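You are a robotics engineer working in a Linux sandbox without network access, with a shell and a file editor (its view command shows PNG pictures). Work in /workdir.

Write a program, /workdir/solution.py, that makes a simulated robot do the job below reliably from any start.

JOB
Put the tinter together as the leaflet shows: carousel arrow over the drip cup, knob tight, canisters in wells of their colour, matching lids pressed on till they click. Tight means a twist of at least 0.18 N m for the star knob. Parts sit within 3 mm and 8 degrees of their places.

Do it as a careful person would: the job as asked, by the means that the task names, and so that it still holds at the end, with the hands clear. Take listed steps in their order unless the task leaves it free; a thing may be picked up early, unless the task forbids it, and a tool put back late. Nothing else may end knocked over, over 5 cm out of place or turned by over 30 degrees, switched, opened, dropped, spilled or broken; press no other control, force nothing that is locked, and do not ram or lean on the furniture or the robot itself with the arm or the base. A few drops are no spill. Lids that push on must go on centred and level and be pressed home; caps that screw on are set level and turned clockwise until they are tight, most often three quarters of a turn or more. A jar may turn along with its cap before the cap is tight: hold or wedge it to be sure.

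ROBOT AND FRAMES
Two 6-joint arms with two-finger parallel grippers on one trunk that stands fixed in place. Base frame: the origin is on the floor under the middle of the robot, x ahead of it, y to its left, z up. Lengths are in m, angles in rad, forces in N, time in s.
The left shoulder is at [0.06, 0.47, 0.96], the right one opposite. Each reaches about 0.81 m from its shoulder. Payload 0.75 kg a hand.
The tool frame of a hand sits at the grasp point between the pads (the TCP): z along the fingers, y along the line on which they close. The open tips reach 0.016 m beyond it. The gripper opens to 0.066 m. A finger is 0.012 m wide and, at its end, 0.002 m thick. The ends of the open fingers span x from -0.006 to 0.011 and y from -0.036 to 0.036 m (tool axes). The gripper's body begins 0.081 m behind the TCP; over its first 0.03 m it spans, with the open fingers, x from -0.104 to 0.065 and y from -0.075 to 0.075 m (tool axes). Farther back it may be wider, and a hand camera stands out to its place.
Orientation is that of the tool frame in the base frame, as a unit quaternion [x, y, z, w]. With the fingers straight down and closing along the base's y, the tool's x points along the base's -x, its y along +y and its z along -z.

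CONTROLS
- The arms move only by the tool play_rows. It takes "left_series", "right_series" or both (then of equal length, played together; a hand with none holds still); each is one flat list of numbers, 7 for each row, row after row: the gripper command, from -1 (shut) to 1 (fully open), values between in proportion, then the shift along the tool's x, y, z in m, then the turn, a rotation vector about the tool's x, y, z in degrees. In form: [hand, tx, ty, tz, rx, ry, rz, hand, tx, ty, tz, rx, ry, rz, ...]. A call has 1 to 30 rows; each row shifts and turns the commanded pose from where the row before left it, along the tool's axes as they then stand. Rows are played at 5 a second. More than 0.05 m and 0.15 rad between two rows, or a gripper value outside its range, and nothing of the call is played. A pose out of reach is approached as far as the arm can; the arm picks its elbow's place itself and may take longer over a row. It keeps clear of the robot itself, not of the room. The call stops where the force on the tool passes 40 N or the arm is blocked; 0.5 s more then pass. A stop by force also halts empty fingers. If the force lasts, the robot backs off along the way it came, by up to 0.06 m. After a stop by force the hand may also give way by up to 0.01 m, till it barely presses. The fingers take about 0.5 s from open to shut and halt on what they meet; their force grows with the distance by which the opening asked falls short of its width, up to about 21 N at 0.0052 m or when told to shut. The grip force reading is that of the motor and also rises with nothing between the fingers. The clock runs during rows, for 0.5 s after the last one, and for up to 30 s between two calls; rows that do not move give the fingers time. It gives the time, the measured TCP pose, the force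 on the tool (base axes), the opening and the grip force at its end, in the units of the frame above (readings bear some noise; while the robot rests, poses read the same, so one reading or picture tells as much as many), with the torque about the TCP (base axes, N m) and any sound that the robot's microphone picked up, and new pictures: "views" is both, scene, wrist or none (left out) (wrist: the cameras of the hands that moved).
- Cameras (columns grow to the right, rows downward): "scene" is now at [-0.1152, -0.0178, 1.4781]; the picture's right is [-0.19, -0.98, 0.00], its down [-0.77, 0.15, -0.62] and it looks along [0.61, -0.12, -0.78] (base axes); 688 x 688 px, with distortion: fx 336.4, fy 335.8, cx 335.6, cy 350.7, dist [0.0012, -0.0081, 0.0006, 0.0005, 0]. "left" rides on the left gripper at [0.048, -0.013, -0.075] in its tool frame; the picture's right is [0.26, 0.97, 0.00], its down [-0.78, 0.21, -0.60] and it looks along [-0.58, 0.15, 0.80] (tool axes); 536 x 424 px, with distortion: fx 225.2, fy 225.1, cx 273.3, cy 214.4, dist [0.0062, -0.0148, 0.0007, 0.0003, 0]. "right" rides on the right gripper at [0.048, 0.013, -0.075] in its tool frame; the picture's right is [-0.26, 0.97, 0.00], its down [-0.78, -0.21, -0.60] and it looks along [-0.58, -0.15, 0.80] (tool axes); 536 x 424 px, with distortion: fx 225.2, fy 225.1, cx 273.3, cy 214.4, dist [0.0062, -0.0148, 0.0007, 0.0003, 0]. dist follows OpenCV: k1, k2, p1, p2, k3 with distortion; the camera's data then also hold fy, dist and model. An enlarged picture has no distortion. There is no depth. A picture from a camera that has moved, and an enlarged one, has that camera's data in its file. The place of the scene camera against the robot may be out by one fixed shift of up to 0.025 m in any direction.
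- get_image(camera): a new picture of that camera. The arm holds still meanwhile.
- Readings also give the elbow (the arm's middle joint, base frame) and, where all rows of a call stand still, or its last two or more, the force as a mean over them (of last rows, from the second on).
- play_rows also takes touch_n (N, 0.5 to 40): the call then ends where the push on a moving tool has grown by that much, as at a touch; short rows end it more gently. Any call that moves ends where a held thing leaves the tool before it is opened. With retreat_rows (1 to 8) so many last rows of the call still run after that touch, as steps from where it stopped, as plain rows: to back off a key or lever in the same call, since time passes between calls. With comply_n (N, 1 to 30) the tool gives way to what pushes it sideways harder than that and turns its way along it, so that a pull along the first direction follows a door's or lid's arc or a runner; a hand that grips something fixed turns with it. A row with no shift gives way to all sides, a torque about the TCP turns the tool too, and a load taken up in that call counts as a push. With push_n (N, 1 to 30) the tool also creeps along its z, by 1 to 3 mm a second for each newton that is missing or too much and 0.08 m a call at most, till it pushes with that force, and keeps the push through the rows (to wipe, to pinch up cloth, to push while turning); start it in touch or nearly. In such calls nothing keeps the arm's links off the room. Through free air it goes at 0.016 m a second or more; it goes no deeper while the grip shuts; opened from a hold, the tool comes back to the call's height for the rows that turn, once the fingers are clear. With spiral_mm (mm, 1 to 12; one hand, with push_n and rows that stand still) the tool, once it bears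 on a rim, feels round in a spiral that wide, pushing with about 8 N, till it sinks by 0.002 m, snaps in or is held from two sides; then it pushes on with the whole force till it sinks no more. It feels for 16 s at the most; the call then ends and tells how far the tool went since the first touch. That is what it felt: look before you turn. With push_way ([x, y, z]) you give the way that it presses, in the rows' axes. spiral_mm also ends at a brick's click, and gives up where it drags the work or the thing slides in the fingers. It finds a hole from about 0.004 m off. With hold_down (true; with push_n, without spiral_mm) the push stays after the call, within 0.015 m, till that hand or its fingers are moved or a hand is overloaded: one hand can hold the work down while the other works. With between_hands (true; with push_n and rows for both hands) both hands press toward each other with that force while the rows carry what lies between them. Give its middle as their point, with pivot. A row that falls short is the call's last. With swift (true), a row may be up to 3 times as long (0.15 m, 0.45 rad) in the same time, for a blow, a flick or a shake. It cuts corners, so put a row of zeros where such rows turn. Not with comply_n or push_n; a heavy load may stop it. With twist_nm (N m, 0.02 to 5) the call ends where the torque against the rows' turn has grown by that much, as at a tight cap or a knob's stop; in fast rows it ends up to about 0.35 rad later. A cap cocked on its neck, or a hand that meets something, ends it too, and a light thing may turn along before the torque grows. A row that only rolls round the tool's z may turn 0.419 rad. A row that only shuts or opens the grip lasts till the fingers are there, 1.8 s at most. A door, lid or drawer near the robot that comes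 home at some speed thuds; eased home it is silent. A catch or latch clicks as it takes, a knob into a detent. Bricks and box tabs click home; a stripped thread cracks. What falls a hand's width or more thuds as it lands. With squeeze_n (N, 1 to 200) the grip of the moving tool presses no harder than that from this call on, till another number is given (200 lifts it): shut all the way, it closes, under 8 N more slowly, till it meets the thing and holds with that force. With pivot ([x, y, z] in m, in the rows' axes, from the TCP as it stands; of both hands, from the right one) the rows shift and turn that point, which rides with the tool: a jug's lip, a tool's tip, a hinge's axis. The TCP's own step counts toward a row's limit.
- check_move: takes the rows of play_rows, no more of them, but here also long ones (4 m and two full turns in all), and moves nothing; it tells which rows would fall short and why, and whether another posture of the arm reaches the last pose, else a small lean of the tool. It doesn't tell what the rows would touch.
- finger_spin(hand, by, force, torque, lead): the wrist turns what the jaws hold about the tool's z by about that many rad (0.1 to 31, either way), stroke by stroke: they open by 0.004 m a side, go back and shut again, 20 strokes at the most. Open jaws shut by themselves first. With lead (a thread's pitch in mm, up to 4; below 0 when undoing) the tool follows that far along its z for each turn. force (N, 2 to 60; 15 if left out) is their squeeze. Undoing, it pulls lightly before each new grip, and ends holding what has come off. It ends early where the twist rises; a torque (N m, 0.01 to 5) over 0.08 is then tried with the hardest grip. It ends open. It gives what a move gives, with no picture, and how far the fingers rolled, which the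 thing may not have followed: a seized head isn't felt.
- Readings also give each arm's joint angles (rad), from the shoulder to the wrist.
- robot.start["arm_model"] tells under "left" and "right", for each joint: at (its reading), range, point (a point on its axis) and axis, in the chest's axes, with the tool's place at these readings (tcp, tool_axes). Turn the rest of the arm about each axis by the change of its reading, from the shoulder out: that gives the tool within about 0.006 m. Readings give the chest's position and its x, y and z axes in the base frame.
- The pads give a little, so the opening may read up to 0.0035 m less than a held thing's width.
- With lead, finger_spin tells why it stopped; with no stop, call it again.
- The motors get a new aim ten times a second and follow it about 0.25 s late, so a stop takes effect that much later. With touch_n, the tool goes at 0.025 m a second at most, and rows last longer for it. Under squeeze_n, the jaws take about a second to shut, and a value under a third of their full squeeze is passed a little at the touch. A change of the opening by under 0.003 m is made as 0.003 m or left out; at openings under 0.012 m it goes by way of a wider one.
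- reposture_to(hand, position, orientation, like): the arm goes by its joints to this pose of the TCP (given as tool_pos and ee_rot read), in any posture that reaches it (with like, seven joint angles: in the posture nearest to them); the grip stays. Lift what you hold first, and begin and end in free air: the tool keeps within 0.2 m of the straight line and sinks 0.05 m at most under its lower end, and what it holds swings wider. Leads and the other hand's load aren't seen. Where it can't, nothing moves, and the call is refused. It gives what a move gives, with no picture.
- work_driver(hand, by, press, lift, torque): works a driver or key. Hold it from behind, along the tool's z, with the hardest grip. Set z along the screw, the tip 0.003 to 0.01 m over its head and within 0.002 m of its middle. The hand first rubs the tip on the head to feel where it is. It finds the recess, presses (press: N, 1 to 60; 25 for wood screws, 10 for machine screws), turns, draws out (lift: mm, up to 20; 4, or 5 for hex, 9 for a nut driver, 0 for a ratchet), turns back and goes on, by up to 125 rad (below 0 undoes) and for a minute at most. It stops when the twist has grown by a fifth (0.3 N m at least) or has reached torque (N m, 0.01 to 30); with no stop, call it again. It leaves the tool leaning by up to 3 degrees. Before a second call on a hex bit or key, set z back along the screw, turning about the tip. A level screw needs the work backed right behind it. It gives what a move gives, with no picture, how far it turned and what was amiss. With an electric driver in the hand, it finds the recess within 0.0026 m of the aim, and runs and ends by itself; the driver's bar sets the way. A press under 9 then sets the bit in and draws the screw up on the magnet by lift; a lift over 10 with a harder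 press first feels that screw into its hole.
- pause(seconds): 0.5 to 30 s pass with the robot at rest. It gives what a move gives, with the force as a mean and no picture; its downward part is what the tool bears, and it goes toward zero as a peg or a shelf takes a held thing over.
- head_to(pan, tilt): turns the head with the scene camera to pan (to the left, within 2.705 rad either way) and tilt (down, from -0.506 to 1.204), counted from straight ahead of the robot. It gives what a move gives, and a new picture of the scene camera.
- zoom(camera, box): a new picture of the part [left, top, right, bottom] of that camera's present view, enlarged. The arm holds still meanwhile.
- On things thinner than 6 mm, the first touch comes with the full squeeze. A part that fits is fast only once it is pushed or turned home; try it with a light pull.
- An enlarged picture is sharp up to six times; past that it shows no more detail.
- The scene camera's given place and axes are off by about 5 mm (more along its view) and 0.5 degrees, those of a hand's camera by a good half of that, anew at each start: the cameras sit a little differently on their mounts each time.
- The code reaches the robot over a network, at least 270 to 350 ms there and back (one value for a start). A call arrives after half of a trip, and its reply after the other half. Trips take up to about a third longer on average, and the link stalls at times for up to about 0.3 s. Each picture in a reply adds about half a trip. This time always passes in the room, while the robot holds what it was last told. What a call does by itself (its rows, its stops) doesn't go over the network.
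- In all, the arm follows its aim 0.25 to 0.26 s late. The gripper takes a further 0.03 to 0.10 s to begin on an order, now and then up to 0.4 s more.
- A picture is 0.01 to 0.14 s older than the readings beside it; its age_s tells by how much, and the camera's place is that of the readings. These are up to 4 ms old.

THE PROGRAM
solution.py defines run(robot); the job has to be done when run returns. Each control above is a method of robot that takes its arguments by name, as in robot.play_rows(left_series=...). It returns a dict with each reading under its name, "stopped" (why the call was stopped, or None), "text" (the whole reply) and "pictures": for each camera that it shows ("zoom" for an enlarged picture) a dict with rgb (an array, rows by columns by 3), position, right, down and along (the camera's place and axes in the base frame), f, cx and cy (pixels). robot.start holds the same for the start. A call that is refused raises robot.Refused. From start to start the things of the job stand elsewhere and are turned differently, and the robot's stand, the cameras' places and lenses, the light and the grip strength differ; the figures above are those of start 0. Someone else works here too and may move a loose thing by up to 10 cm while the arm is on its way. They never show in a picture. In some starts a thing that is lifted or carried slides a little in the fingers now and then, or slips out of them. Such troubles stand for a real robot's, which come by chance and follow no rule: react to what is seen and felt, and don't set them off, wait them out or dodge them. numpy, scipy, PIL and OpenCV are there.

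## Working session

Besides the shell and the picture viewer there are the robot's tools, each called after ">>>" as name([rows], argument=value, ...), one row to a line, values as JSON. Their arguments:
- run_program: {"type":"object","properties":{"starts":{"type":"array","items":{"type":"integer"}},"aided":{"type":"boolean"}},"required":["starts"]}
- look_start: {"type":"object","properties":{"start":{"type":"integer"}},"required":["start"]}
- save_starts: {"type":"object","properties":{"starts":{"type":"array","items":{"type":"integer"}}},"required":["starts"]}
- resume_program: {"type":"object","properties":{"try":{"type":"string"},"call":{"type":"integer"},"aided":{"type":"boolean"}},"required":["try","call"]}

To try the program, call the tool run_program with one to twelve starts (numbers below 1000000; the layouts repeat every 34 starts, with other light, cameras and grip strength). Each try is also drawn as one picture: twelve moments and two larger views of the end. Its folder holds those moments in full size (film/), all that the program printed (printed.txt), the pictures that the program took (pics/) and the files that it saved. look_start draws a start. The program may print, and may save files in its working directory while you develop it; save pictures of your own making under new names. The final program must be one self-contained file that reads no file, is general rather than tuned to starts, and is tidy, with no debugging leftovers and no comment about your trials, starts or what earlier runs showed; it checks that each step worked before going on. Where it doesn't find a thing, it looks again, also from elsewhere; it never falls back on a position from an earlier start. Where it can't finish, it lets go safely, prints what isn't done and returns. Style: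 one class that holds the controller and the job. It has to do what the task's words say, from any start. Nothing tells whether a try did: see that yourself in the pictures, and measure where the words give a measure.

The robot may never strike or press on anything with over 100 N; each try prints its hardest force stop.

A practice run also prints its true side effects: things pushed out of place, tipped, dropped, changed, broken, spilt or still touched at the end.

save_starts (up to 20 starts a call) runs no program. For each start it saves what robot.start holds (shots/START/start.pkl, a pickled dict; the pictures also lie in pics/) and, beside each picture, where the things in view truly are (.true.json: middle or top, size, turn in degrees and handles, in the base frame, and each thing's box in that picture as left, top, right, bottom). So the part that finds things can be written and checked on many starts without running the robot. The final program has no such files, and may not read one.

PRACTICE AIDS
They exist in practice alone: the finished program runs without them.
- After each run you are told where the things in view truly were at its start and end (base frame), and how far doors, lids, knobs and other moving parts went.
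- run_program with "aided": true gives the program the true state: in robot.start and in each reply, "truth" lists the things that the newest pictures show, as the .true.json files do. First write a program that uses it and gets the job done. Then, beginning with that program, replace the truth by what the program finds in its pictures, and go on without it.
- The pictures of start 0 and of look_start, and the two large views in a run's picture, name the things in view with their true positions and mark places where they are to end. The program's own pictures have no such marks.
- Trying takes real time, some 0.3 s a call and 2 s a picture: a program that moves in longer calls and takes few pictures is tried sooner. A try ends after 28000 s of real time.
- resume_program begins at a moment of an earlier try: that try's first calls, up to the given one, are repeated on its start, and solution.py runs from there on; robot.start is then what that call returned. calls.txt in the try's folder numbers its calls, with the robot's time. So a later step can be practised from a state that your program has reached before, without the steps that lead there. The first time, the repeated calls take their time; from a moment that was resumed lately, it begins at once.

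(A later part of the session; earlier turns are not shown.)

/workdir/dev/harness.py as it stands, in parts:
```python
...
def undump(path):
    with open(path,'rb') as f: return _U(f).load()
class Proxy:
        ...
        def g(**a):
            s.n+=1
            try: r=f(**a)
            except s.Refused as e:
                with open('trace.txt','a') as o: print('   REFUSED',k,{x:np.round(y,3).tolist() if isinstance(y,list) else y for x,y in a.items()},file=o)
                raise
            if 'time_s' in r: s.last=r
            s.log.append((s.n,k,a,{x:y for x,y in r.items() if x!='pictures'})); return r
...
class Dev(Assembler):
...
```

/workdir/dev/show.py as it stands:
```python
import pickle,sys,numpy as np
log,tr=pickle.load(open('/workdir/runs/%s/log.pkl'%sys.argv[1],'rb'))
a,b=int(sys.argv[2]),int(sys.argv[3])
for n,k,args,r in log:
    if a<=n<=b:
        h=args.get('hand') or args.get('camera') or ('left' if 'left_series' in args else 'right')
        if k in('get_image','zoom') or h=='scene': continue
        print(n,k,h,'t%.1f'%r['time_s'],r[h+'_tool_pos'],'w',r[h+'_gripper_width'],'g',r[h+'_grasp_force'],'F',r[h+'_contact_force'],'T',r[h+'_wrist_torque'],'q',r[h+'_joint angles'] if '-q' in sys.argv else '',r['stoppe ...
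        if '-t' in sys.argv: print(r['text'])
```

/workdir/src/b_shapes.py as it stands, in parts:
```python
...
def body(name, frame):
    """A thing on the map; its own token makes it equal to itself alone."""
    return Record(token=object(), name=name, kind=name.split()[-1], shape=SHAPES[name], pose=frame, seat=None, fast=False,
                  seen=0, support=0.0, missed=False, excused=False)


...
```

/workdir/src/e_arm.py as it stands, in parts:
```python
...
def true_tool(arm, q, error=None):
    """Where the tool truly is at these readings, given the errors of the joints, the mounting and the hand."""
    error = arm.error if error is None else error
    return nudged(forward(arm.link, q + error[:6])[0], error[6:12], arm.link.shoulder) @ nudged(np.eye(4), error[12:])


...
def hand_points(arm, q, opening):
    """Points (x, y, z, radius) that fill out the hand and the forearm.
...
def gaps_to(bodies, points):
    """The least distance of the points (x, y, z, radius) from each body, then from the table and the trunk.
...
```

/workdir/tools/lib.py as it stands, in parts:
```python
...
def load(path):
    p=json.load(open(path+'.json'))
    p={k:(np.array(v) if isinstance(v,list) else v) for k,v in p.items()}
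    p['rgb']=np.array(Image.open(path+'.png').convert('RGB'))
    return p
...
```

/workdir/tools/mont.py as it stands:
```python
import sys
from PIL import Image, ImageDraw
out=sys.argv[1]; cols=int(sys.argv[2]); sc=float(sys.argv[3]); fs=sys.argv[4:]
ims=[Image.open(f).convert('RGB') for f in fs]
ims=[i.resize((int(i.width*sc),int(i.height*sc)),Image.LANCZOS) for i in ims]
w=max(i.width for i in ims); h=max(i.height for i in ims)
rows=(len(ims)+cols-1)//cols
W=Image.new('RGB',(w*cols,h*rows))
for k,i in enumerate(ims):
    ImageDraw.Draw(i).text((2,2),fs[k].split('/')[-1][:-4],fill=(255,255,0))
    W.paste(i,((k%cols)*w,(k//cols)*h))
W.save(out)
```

>>> run_program(starts=[102,114,115,116])

```text
start 102: the program ran to its end; ended at 155 s after 90 calls; force stops 0; side effects: none; picture: runs/023_start102/film.png
truly, at the start (base frame, m): drip cup middle [0.387, 0.303, 0.756], turned -68.0 degrees; tinter carousel middle [0.503, 0.118, 0.757], turned -101.0 degrees; brass spacer middle [0.486, 0.356, 0.744], turned -81.0 degrees; red tint canister middle [0.318, -0.406, 0.777], turned -16.0 degrees; tint stirrer middle [0.621, -0.195, 0.794], turned 35.0 degrees; pump plunger middle [0.73, -0.292, 0.799], turned -73.0 degrees; yellow tint canister middle [0.337, -0.219, 0.777], turned -9.0 degrees; tint stirrer middle [0.631, -0.331, 0.794], turned -8.0 degrees; pump plunger middle [0.745, -0.339, 0.799], turned -73.0 degrees; blue tint canister middle [0.374, -0.495, 0.777], turned 27.0 degrees; tint stirrer middle [0.637, -0.399, 0.794], turned 5.0 degrees; pump plunger middle [0.76, -0.387, 0.799], turned -73.0 degrees; green tint canister middle [0.319, -0.299, 0.777], turned 23.0 degrees; tint stirrer middle [0.593, -0.462, 0.794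], turned -10.0 degrees; pump plunger middle [0.774, -0.435, 0.799], turned -73.0 degrees; star knob middle [0.617, 0.303, 0.754], turned -74.0 degrees
truly, at the end (base frame, m): drip cup middle [0.45, -0.109, 0.764], turned -60.0 degrees; tinter carousel middle [0.503, 0.118, 0.757], turned -101.0 degrees; brass spacer middle [0.486, 0.356, 0.744], turned -81.0 degrees; red tint canister middle [0.318, -0.406, 0.777], turned -16.0 degrees; tint stirrer middle [0.337, 0.034, 0.794], turned 72.0 degrees; pump plunger middle [0.73, -0.292, 0.799], turned -73.0 degrees; yellow tint canister middle [0.337, -0.219, 0.777], turned -9.0 degrees; tint stirrer middle [0.631, -0.331, 0.794], turned -8.0 degrees; pump plunger middle [0.745, -0.339, 0.799], turned -73.0 degrees; blue tint canister middle [0.374, -0.495, 0.777], turned 27.0 degrees; tint stirrer middle [0.637, -0.399, 0.794], turned 5.0 degrees; pump plunger middle [0.76, -0.387, 0.799], turned -73.0 degrees; green tint canister middle [0.319, -0.299, 0.777], turned 23.0 degrees; tint stirrer middle [0.593, -0.462, 0.794], turned -10.0 degrees; pump plunger middle [0.774, -0.435, 0.799], turned -73.0 degrees; star knob middle [0.617, 0.303, 0.754], turned -74.0 degrees
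20 t35 refused [2.4 2.3 24.9 20.6 4.3 5.9] [10.3 9.3 8.5 28.6 -7.1 4.9]
57 t92 MISHAP no hand can bring the part to its place
63 t101 MISHAP no hand can bring the part to its place
66 t101 MISHAP no hand can bring the part to its place
69 t101 MISHAP no hand can bring the part to its place
72 t101 MISHAP no hand can bring the part to its place
75 t101 MISHAP no hand can bring the part to its place
78 t101 MISHAP no hand can bring the part to its place
81 t101 MISHAP no hand can bring the part to its place
84 t101 MISHAP no hand can bring the part to its place
87 t101 MISHAP no hand can bring the part to its place
90 t101 MISHAP no hand can bring the part to its place
Traceback (most recent call last):
  File "<string>", line 68, in run_steps
  File "all.py", line 1583, in fit_part
    raise RuntimeError(trouble or f'the {name} could not be brought to its place')
RuntimeError: no hand can bring the part to its place

start 114: the program ran to its end; ended at 2788 s after 1342 calls; force stops 0; side effects: none; picture: runs/023_start114/film.png
truly, at the start (base frame, m): drip cup middle [0.419, 0.243, 0.756], turned -103.0 degrees; tinter carousel middle [0.55, 0.025, 0.757], turned -107.0 degrees; brass spacer middle [0.506, 0.254, 0.744], turned -102.0 degrees; red tint canister middle [0.429, -0.505, 0.777], turned -1.0 degrees; tint stirrer middle [0.62, -0.31, 0.794], turned 30.0 degrees; pump plunger middle [0.748, -0.391, 0.799], turned -84.0 degrees; yellow tint canister middle [0.33, -0.32, 0.777], turned -32.0 degrees; tint stirrer middle [0.635, -0.436, 0.794], turned 1.0 degrees; pump plunger middle [0.753, -0.441, 0.799], turned -84.0 degrees; blue tint canister middle [0.439, -0.61, 0.777], turned 21.0 degrees; tint stirrer middle [0.661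, -0.498, 0.794], turned -10.0 degrees; pump plunger middle [0.759, -0.49, 0.799], turned -84.0 degrees; green tint canister middle [0.359, -0.44, 0.777], turned 0.0 degrees; tint stirrer middle [0.606, -0.596, 0.794], turned -31.0 degrees; pump plunger middle [0.764, -0.54, 0.799], turned -84.0 degrees; star knob middle [0.574, 0.244, 0.754], turned -75.0 degrees
truly, at the end (base frame, m): drip cup middle [0.449, -0.21, 0.764], turned -148.0 degrees; tinter carousel middle [0.54, -0.21, 0.827], turned -89.0 degrees; brass spacer middle [0.54, -0.21, 0.848], turned -164.0 degrees; red tint canister middle [0.49, -0.16, 0.853], turned 136.0 degrees; tint stirrer middle [0.583, -0.165, 0.874], turned 43.0 degrees; pump plunger middle [0.748, -0.391, 0.799], turned -84.0 degrees; yellow tint canister middle [0.492, -0.29, 0.847], turned -126.0 degrees; tint stirrer middle [0.511, -0.304, 0.849], turned 33.0 degrees; pump plunger middle [0.753, -0.441, 0.799], turned -84.0 degrees; blue tint canister middle [0.575, -0.301, 0.841], turned -27.0 degrees; tint stirrer middle [0.557, -0.32, 0.83], turned -37.0 degrees; pump plunger middle [0.759, -0.49, 0.799], turned -84.0 degrees; green tint canister middle [0.591, -0.157, 0.853], turned 46.0 degrees; tint stirrer middle [0.499, -0.168, 0.874], turned 14.0 degrees; pump plunger middle [0.764, -0.54, 0.799], turned -84.0 degrees; star knob middle [0.54, -0.21, 0.867], turned 150.0 degrees
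588 t983 refused [-0.4 2.2 22.1 -21.1 -4.8 -16.3] [7.5 4.3 11.0 -3.8 14.3 -19.4]
671 t1117 MISHAP the blue lid does not sit in its place
732 t1272 MISHAP the blue lid is not to be seen
793 t1423 MISHAP the blue lid is not to be seen
854 t1575 MISHAP the blue lid is not to be seen
915 t1729 MISHAP the blue lid is not to be seen
976 t1880 MISHAP the blue lid is not to be seen
1037 t2029 MISHAP the blue lid is not to be seen
1098 t2179 MISHAP the blue lid is not to be seen
1159 t2331 MISHAP the blue lid is not to be seen
1220 t2482 MISHAP the blue lid is not to be seen
1281 t2632 MISHAP the blue lid is not to be seen
1342 t2787 MISHAP the blue lid is not to be seen
Traceback (most recent call last):
  File "<string>", line 68, in run_steps
  File "all.py", line 1583, in fit_part
    raise RuntimeError(trouble or f'the {name} could not be brought to its place')
RuntimeError: the blue lid is not to be seen

start 115: the program ran to its end; ended at 1300 s after 805 calls; force stops 0; side effects: none; picture: runs/023_start115/film.png
truly, at the start (base frame, m): drip cup middle [0.403, 0.412, 0.756], turned -77.0 degrees; tinter carousel middle [0.519, 0.199, 0.757], turned -91.0 degrees; brass spacer middle [0.519, 0.377, 0.744], turned -59.0 degrees; red tint canister middle [0.418, -0.305, 0.777], turned 27.0 degrees; tint stirrer middle [0.649, -0.128, 0.794], turned 0.0 degrees; pump plunger middle [0.703, -0.194, 0.799], turned -63.0 degrees; yellow tint canister middle [0.364, -0.107, 0.777], turned 23.0 degrees; tint stirrer middle [0.59, -0.222, 0.794], turned 1.0 degrees; pump plunger middle [0.726, -0.238, 0.799], turned -63.0 degrees; blue tint canister middle [0.319, -0.337, 0.777], turned -27.0 degrees; tint stirrer middle [0.63, -0.293, 0.794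], turned 25.0 degrees; pump plunger middle [0.749, -0.283, 0.799], turned -63.0 degrees; green tint canister middle [0.334, -0.188, 0.777], turned 7.0 degrees; tint stirrer middle [0.637, -0.416, 0.794], turned -31.0 degrees; pump plunger middle [0.772, -0.327, 0.799], turned -63.0 degrees; star knob middle [0.595, 0.399, 0.754], turned -116.0 degrees
truly, at the end (base frame, m): drip cup middle [0.451, -0.01, 0.764], turned -157.0 degrees; tinter carousel middle [0.54, -0.01, 0.827], turned -90.0 degrees; brass spacer middle [0.54, -0.01, 0.848], turned -120.0 degrees; red tint canister middle [0.49, 0.041, 0.853], turned 134.0 degrees; tint stirrer middle [0.498, -0.052, 0.874], turned 13.0 degrees; pump plunger middle [0.608, 0.057, 0.873], turned -37.0 degrees; yellow tint canister middle [0.489, -0.06, 0.853], turned -137.0 degrees; tint stirrer middle [0.583, -0.051, 0.874], turned 0.0 degrees; pump plunger middle [0.473, 0.059, 0.873], turned -34.0 degrees; blue tint canister middle [0.59, -0.06, 0.853], turned -45.0 degrees; tint stirrer middle [0.497, 0.034, 0.874], turned 45.0 degrees; pump plunger middle [0.608, -0.077, 0.873], turned -32.0 degrees; green tint canister middle [0.591, 0.04, 0.853], turned 45.0 degrees; tint stirrer middle [0.582, 0.032, 0.874], turned -14.0 degrees; pump plunger middle [0.471, -0.077, 0.873], turned -36.0 degrees; star knob middle [0.54, -0.01, 0.867], turned 115.0 degrees
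373 t661 refused [9.8 8.4 7.6 -1.9 20.0 -3.7] [6.2 6.9 8.1 4.4 13.3 20.5]
END []

start 116: the program ran to its end; ended at 1345 s after 822 calls; force stops 0; side effects: none; picture: runs/023_start116/film.png
truly, at the start (base frame, m): drip cup middle [0.438, 0.453, 0.756], turned -108.0 degrees; tinter carousel middle [0.514, 0.221, 0.757], turned -85.0 degrees; brass spacer middle [0.517, 0.398, 0.744], turned -99.0 degrees; red tint canister middle [0.325, -0.181, 0.777], turned 22.0 degrees; tint stirrer middle [0.604, -0.154, 0.794], turned -6.0 degrees; pump plunger middle [0.727, -0.177, 0.799], turned -86.0 degrees; yellow tint canister middle [0.322, -0.039, 0.777], turned 12.0 degrees; tint stirrer middle [0.62, -0.226, 0.794], turned -12.0 degrees; pump plunger middle [0.73, -0.227, 0.799], turned -86.0 degrees; blue tint canister middle [0.388, -0.387, 0.777], turned 16.0 degrees; tint stirrer middle [0.659, -0.307, 0.794], turned 32.0 degrees; pump plunger middle [0.733, -0.277, 0.799], turned -86.0 degrees; green tint canister middle [0.428, -0.256, 0.777], turned -31.0 degrees; tint stirrer middle [0.594, -0.352, 0.794], turned -1.0 degrees; pump plunger middle [0.737, -0.327, 0.799], turned -86.0 degrees; star knob middle [0.644, 0.415, 0.754], turned -60.0 degrees
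truly, at the end (base frame, m): drip cup middle [0.45, -0.01, 0.764], turned 174.0 degrees; tinter carousel middle [0.54, -0.01, 0.827], turned -90.0 degrees; brass spacer middle [0.54, -0.01, 0.848], turned -169.0 degrees; red tint canister middle [0.488, 0.041, 0.853], turned 136.0 degrees; tint stirrer middle [0.496, -0.054, 0.874], turned 7.0 degrees; pump plunger middle [0.471, -0.08, 0.873], turned -58.0 degrees; yellow tint canister middle [0.488, -0.062, 0.853], turned -135.0 degrees; tint stirrer middle [0.581, -0.052, 0.874], turned -4.0 degrees; pump plunger middle [0.608, -0.078, 0.873], turned -56.0 degrees; blue tint canister middle [0.59, -0.06, 0.853], turned -45.0 degrees; tint stirrer middle [0.496, 0.033, 0.874], turned 66.0 degrees; pump plunger middle [0.47, 0.058, 0.873], turned -63.0 degrees; green tint canister middle [0.591, 0.041, 0.853], turned 47.0 degrees; tint stirrer middle [0.583, 0.033, 0.874], turned 10.0 degrees; pump plunger middle [0.608, 0.059, 0.873], turned -47.0 degrees; star knob middle [0.54, -0.01, 0.867], turned -105.0 degrees
END []
```

```bash
cd /workdir && awk '/checkpoint 14/{f=1} f' runs/023_start114/trace.txt | cut -c1-190 | head -34; python dev/show.py 023_start114 655 672; ls runs/023_start114 | grep "look_6[5-7]" | tr '\n' ' '
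```

```text
641 t1070 == checkpoint 14
641 t1070 blue lid right lean/heading [30.0 80.0] 140.00 cost 1.65 2.14 final
641 t1070   travel 0.04 0.04
646 t1079     look [-0.5 0.7 -0.7 -2.3 2.6 2.7] 
648 t1081     look [-0.1 0.0 -0.4 -0.8 -0.2 0.1] 
650 t1085   width 46.9 miss [-0.9 0.5 -0.4 -0.7 2.2 2.5] 76 0.78
651 t1085     look [0.0 0.0 0.0 0.0 0.0 0.0] held 76 0.79 [0.1 1.5 0.5 -0.9 0.1 -0.0] 
653 t1088     look [0.0 0.0 0.0 0.0 0.0 0.0] held 77 0.82 [-0.0 0.0 -0.1 -0.6 0.2 -0.0] 
653 t1088   travel 0.08 0.08
657 t1094     look [2.0 -0.8 -0.2 7.5 3.0 -0.7] held 62 0.02 [-0.0 0.0 0.3 -2.0 -0.2 0.0] [('yellow canister', 20, 0.05)]
659 t1097     look [-0.0 0.1 0.2 -0.8 0.2 0.1] held 59 0.05 [0.0 -0.1 0.1 -1.8 -0.3 0.0] [('yellow canister', 22, 0.05)]
659 t1097   above 44.00 [1.7 -3.0 52.2 4.8 -2.0 -3.3]
661 t1101     look [-0.1 -0.1 0.1 -0.8 -0.3 -0.1] held 53 0.02 [0.0 0.1 -0.1 -1.1 -0.2 0.0] [('yellow canister', 28, 0.04)]
661 t1101   PECK blue lid 44.00 0 [2.0 -2.8 38.7 0.2 -2.5 -2.0]
663 t1104     look [-0.0 0.1 0.3 -0.0 -1.1 -0.7] held 45 0.00 [-0.0 0.1 -0.1 0.0 0.0 0.0] [('yellow canister', 40, 0.03), ('stirrer', 22, 0.0), ('knob', 22, 0.36)]
663 t1104   above 6.80 [0.4 -1.5 13.3 7.6 -2.8 0.4]
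665 t1108     look [-0.3 -0.1 0.0 0.1 -0.5 -0.0] held 30 0.00 [-0.0 0.0 0.0 0.7 0.1 0.0] [('yellow canister', 51, 0.02), ('stirrer', 22, 0.0)]
665 t1108   PECK blue lid 6.80 0 [-0.0 -1.4 1.7 7.2 1.0 1.5]
667 t1111     look [-0.1 0.0 0.2 -0.1 -0.8 -0.2] held 43 0.02 [0.0 -0.1 0.0 0.9 0.1 -0.0] [('yellow canister', 55, 0.02), ('stirrer', 24, 0.0)]
667 t1111   seen [-0.1 -3.1 -1.7 -0.4 0.1 -1.2]
671 t1117     look [0.0 0.0 -0.1 -0.6 -0.7 -0.2] [('blue canister', 25, 0.12), ('yellow canister', 29, 0.03), ('blue lid', 49, 0.0)]
671 t1117   left [0.0 0.0 0.0 -0.0 0.0 0.0] 49 0.00
671 t1117 MISHAP the blue lid does not sit in its place
673 t1120   travel 0 0
677 t1123   survey carousel 285 0.53 0.28 True
677 t1123   survey base 130 0.43 0.32 False
677 t1123   survey leaflet 102 0.38 0.30 False
677 t1123   survey green canister 54 0.67 0.35 True
677 t1123   survey red canister 71 0.62 0.43 True
677 t1123   survey blue canister 16 0.00 0.00 True
677 t1123   survey yellow canister 107 0.02 0.00 True
677 t1123   survey green lid 47 0.51 0.37 True
677 t1123   survey red lid 50 0.20 0.14 True
677 t1123   survey blue lid 48 0.00 0.00 True
655 reposture_to right t1092.7 [0.5848, -0.2729, 1.0555] w 0.0469 g 25.8 F [-7.8, -0.5, -3.5] T [-0.01, 0.01, -0.05] q   
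656 reposture_to right t1094.2 [0.5883, -0.269, 0.9769] w 0.0469 g 24.8 F [8.4, 0.6, 0.0] T [-0.02, 0.05, 0.0] q   
658 play_rows right t1097.2 [0.5874, -0.2685, 0.9656] w 0.0469 g 25.3 F [7.8, 1.6, 0.2] T [0.02, 0.07, 0.03] q   
660 play_rows right t1100.8 [0.588, -0.2681, 0.9518] w 0.0469 g 24.6 F [1.8, 0.1, 0.4] T [-0.03, 0.06, -0.02] q   
662 play_rows right t1104.3 [0.5877, -0.2666, 0.9262] w 0.0469 g 24.5 F [0.1, -0.3, 0.2] T [-0.06, 0.09, -0.01] q   
664 play_rows right t1107.8 [0.5879, -0.2664, 0.9145] w 0.0469 g 25.6 F [1.8, 1.0, 0.6] T [-0.05, 0.03, -0.01] q   
666 play_rows right t1110.9 [0.5878, -0.2678, 0.9108] w 0.0469 g 25.3 F [1.3, -0.7, 1.7] T [0.02, 0.06, -0.01] q   
668 play_rows right t1113.5 [0.5862, -0.2678, 0.9105] w 0.0469 g 24.9 F [-1.7, 0.0, -0.7] T [-0.01, -0.02, -0.02] q   
669 play_rows right t1114.8 [0.5874, -0.2679, 0.9104] w 0.0639 g 0.2 F [1.4, -0.2, 0.0] T [-0.06, 0.02, 0.02] q   
670 play_rows right t1116.7 [0.584, -0.2687, 0.9553] w 0.0639 g 0.0 F [-0.3, 1.2, -1.9] T [0.0, -0.05, -0.02] q   
672 play_rows right t1119.1 [0.5842, -0.269, 0.959] w 0.0639 g 0.0 F [-1.6, 0.3, -1.5] T [0.04, -0.06, 0.04] q   
look_651.jpg look_653.jpg look_657.jpg look_659.jpg look_66.jpg look_661.jpg look_663.jpg look_665.jpg look_667.jpg look_671.jpg 
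```

```bash
cd /workdir && python tools/mont.py /tmp/m.png 2 0.6 runs/023_start114/look_651.jpg runs/023_start114/look_653.jpg runs/023_start114/look_657.jpg runs/023_start114/look_663.jpg; python dev/show.py 023_start114 650 656 -q
```

```text
650 play_rows right t1085.2 [0.3431, -0.0571, 0.7658] w 0.0469 g 25.4 F [-1.3, -2.0, 1.6] T [-0.01, -0.06, -0.03] q [0.817, 0.635, 0.0, 1.834, 1.105, 0.44, 1.518]  
652 play_rows right t1087.8 [0.3413, -0.0574, 0.811] w 0.0469 g 25.0 F [0.6, 0.9, -2.3] T [-0.04, 0.04, -0.01] q [0.815, 0.525, 0.0, 1.84, 0.937, 0.51, 1.705]  
654 reposture_to right t1090.2 [0.3388, -0.059, 0.8906] w 0.0469 g 25.0 F [-0.7, 0.0, -2.4] T [0.0, 0.0, -0.01] q [0.808, 0.354, 0.0, 1.805, 0.735, 0.663, 1.95]  
655 reposture_to right t1092.7 [0.5848, -0.2729, 1.0555] w 0.0469 g 25.8 F [-7.8, -0.5, -3.5] T [-0.01, 0.01, -0.05] q [0.145, 0.775, 0.0, 0.517, 0.654, 1.759, 1.74]  
656 reposture_to right t1094.2 [0.5883, -0.269, 0.9769] w 0.0469 g 24.8 F [8.4, 0.6, 0.0] T [-0.02, 0.05, 0.0] q [0.148, 0.745, 0.0, 0.838, 0.649, 1.538, 1.602]  
```

View /tmp/m.png

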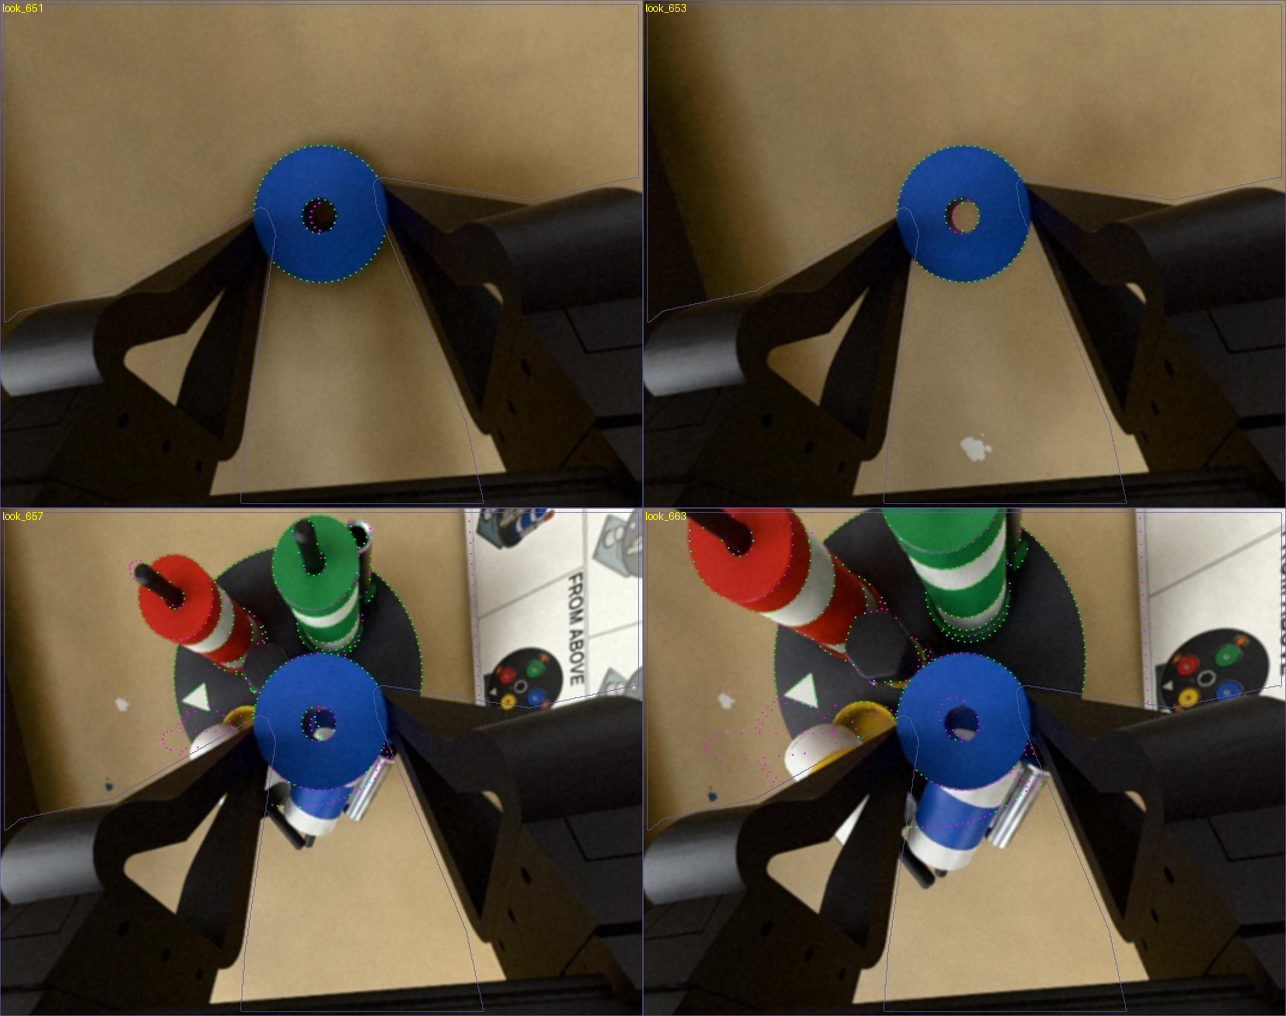

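```bash
cd /workdir && python dev/show.py 023_start114 636 649 -q; cat > /tmp/t.py <<'E'
exec(open('/workdir/dev/harness.py').read())
step,st,start=undump('/workdir/runs/023_start114/state_641.pkl')
j=Dev.__new__(Dev); vars(j).update(st)
log,tr=pickle.load(open('/workdir/runs/023_start114/log.pkl','rb'))
Q={n:np.delete(r['right_joint angles'],2) for n,k,a,r in log if 'right_joint angles' in r}
arm=j.arms[1]
for a,b in ((640,642),(642,643),(643,644),(654,655),(655,656)):
    a=max(k for k in Q if k<=a)
    print(a,b)
    for q in np.linspace(Q[a],Q[b],9):
        P=hand_points(arm,q,0.047); th=[t for t in j.things if t.name!='blue lid']; g=gaps_to(th,P)
        print('   ',true_tool(arm,q)[:3,3].round(3),round(g.min()*1e3),(th+[body('rack',0)]*2)[g.argmin()].name)
E
python /tmp/t.py
```

```text
637 play_rows right t1057.1 [0.49, -0.1757, 0.9134] w 0.0199 g 0.0 F [0.1, 0.7, 1.5] T [-0.03, 0.05, -0.01] q [0.747, 0.501, 0.0, 1.408, -0.45, 1.08, -1.745]  
638 play_rows right t1060.6 [0.4901, -0.1768, 0.9133] w 0.0199 g 0.0 F [0.3, 0.1, 2.9] T [-0.05, -0.02, 0.01] q [0.747, 0.496, 0.0, 1.422, -0.457, 1.065, -1.738]  
639 play_rows right t1064.2 [0.49, -0.1767, 0.9131] w 0.0199 g 0.1 F [0.0, -0.3, 4.5] T [-0.11, -0.03, -0.02] q [0.747, 0.496, 0.0, 1.422, -0.456, 1.066, -1.738]  
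640 play_rows right t1067.7 [0.4902, -0.1762, 0.9121] w 0.0201 g 1.0 F [-1.7, 0.1, 5.0] T [-0.07, -0.04, -0.05] q [0.747, 0.497, 0.0, 1.422, -0.456, 1.061, -1.742]  [('heard', 'snap')]
641 play_rows right t1069.6 [0.4882, -0.1766, 0.9531] w 0.0199 g 0.1 F [1.3, 1.4, -0.3] T [0.02, 0.01, -0.04] q [0.745, 0.454, 0.0, 1.347, -0.417, 1.175, -1.813]  
642 reposture_to right t1072.2 [0.4879, -0.1771, 0.9915] w 0.0199 g 0.0 F [0.4, -0.4, -1.9] T [0.03, -0.08, -0.03] q [0.744, 0.428, 0.0, 1.258, -0.398, 1.279, -1.871]  
643 reposture_to right t1076.2 [0.3394, -0.0577, 0.8498] w 0.0199 g 0.0 F [0.5, -0.6, 1.2] T [-0.01, -0.04, 0.05] q [0.817, 0.436, 0.0, 1.827, 0.805, 0.579, 1.859]  
644 reposture_to right t1077.4 [0.3401, -0.0568, 0.8116] w 0.0199 g 0.0 F [1.0, 0.2, 1.3] T [-0.05, 0.04, 0.05] q [0.819, 0.524, 0.0, 1.838, 0.925, 0.511, 1.721]  
645 play_rows right t1078.7 [0.34, -0.0574, 0.81] w 0.0643 g 0.0 F [-0.3, 0.3, 1.6] T [0.05, -0.03, -0.05] q [0.819, 0.525, 0.0, 1.841, 0.932, 0.506, 1.71]  
647 play_rows right t1080.9 [0.3413, -0.0566, 0.7883] w 0.0643 g 0.0 F [-2.4, -1.7, 1.3] T [-0.05, 0.07, 0.02] q [0.819, 0.578, 0.0, 1.841, 1.018, 0.471, 1.614]  
649 play_rows right t1083.3 [0.3431, -0.0577, 0.766] w 0.0643 g 0.1 F [-1.0, -1.7, 1.7] T [0.0, 0.03, -0.01] q [0.819, 0.634, 0.0, 1.84, 1.108, 0.435, 1.517]  
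640 642
    [ 0.505 -0.177  0.92 ] 12 red lid
    [ 0.505 -0.176  0.93 ] 18 stirrer
    [ 0.506 -0.177  0.94 ] 18 stirrer
    [ 0.506 -0.177  0.95 ] 18 stirrer
    [ 0.506 -0.177  0.96 ] 24 stirrer
    [ 0.505 -0.177  0.97 ] 34 stirrer
    [ 0.505 -0.178  0.98 ] 44 stirrer
    [ 0.504 -0.178  0.99 ] 50 carousel
    [ 0.503 -0.179  1.   ] 50 carousel
642 643
    [ 0.503 -0.179  1.   ] 50 carousel
    [ 0.48  -0.156  0.966] 30 stirrer
    [ 0.455 -0.135  0.938] 36 stirrer
    [ 0.43  -0.117  0.914] 33 red canister
    [ 0.406 -0.101  0.895] 33 stirrer
    [ 0.385 -0.087  0.879] 48 red canister
    [ 0.366 -0.077  0.866] 35 red lid
    [ 0.352 -0.07   0.854] 40 red canister
    [ 0.341 -0.067  0.842] 46 rack
643 644
    [ 0.341 -0.067  0.842] 46 rack
    [ 0.341 -0.067  0.837] 46 rack
    [ 0.341 -0.066  0.832] 45 rack
    [ 0.34  -0.066  0.828] 45 rack
    [ 0.34  -0.066  0.823] 45 rack
    [ 0.34  -0.066  0.818] 43 carousel
    [ 0.34  -0.066  0.813] 42 carousel
    [ 0.34  -0.066  0.808] 42 carousel
    [ 0.34  -0.066  0.803] 42 carousel
654 655
    [ 0.342 -0.069  0.882] 50 carousel
    [ 0.385 -0.068  0.904] 41 red lid
    [ 0.427 -0.075  0.926] 34 stirrer
    [ 0.467 -0.092  0.948] 38 stirrer
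    [ 0.504 -0.116  0.97 ] 46 stirrer
    [ 0.537 -0.148  0.991] 50 carousel
    [ 0.563 -0.186  1.01 ] 50 carousel
    [ 0.584 -0.23   1.028] 50 carousel
    [ 0.597 -0.277  1.045] 50 carousel
655 656
    [ 0.597 -0.277  1.045] 50 carousel
    [ 0.598 -0.277  1.035] 50 carousel
    [ 0.599 -0.276  1.026] 50 carousel
    [ 0.6   -0.276  1.016] 50 carousel
    [ 0.6   -0.276  1.006] 50 carousel
    [ 0.599 -0.275  0.996] 50 carousel
    [ 0.599 -0.275  0.986] 50 carousel
    [ 0.598 -0.276  0.976] 41 stirrer
    [ 0.597 -0.276  0.966] 31 stirrer
```

```bash
cd /workdir; wc -l src/*.py dev/harness.py; cat dev/cfg.json
```

```text
   97 src/a_head.py
  143 src/b_shapes.py
  281 src/c_vision.py
  174 src/d_search.py
  146 src/e_arm.py
  107 src/f_plan.py
  315 src/g_robot.py
  333 src/h_job.py
   71 dev/harness.py
 1667 total
{"until":20}
```

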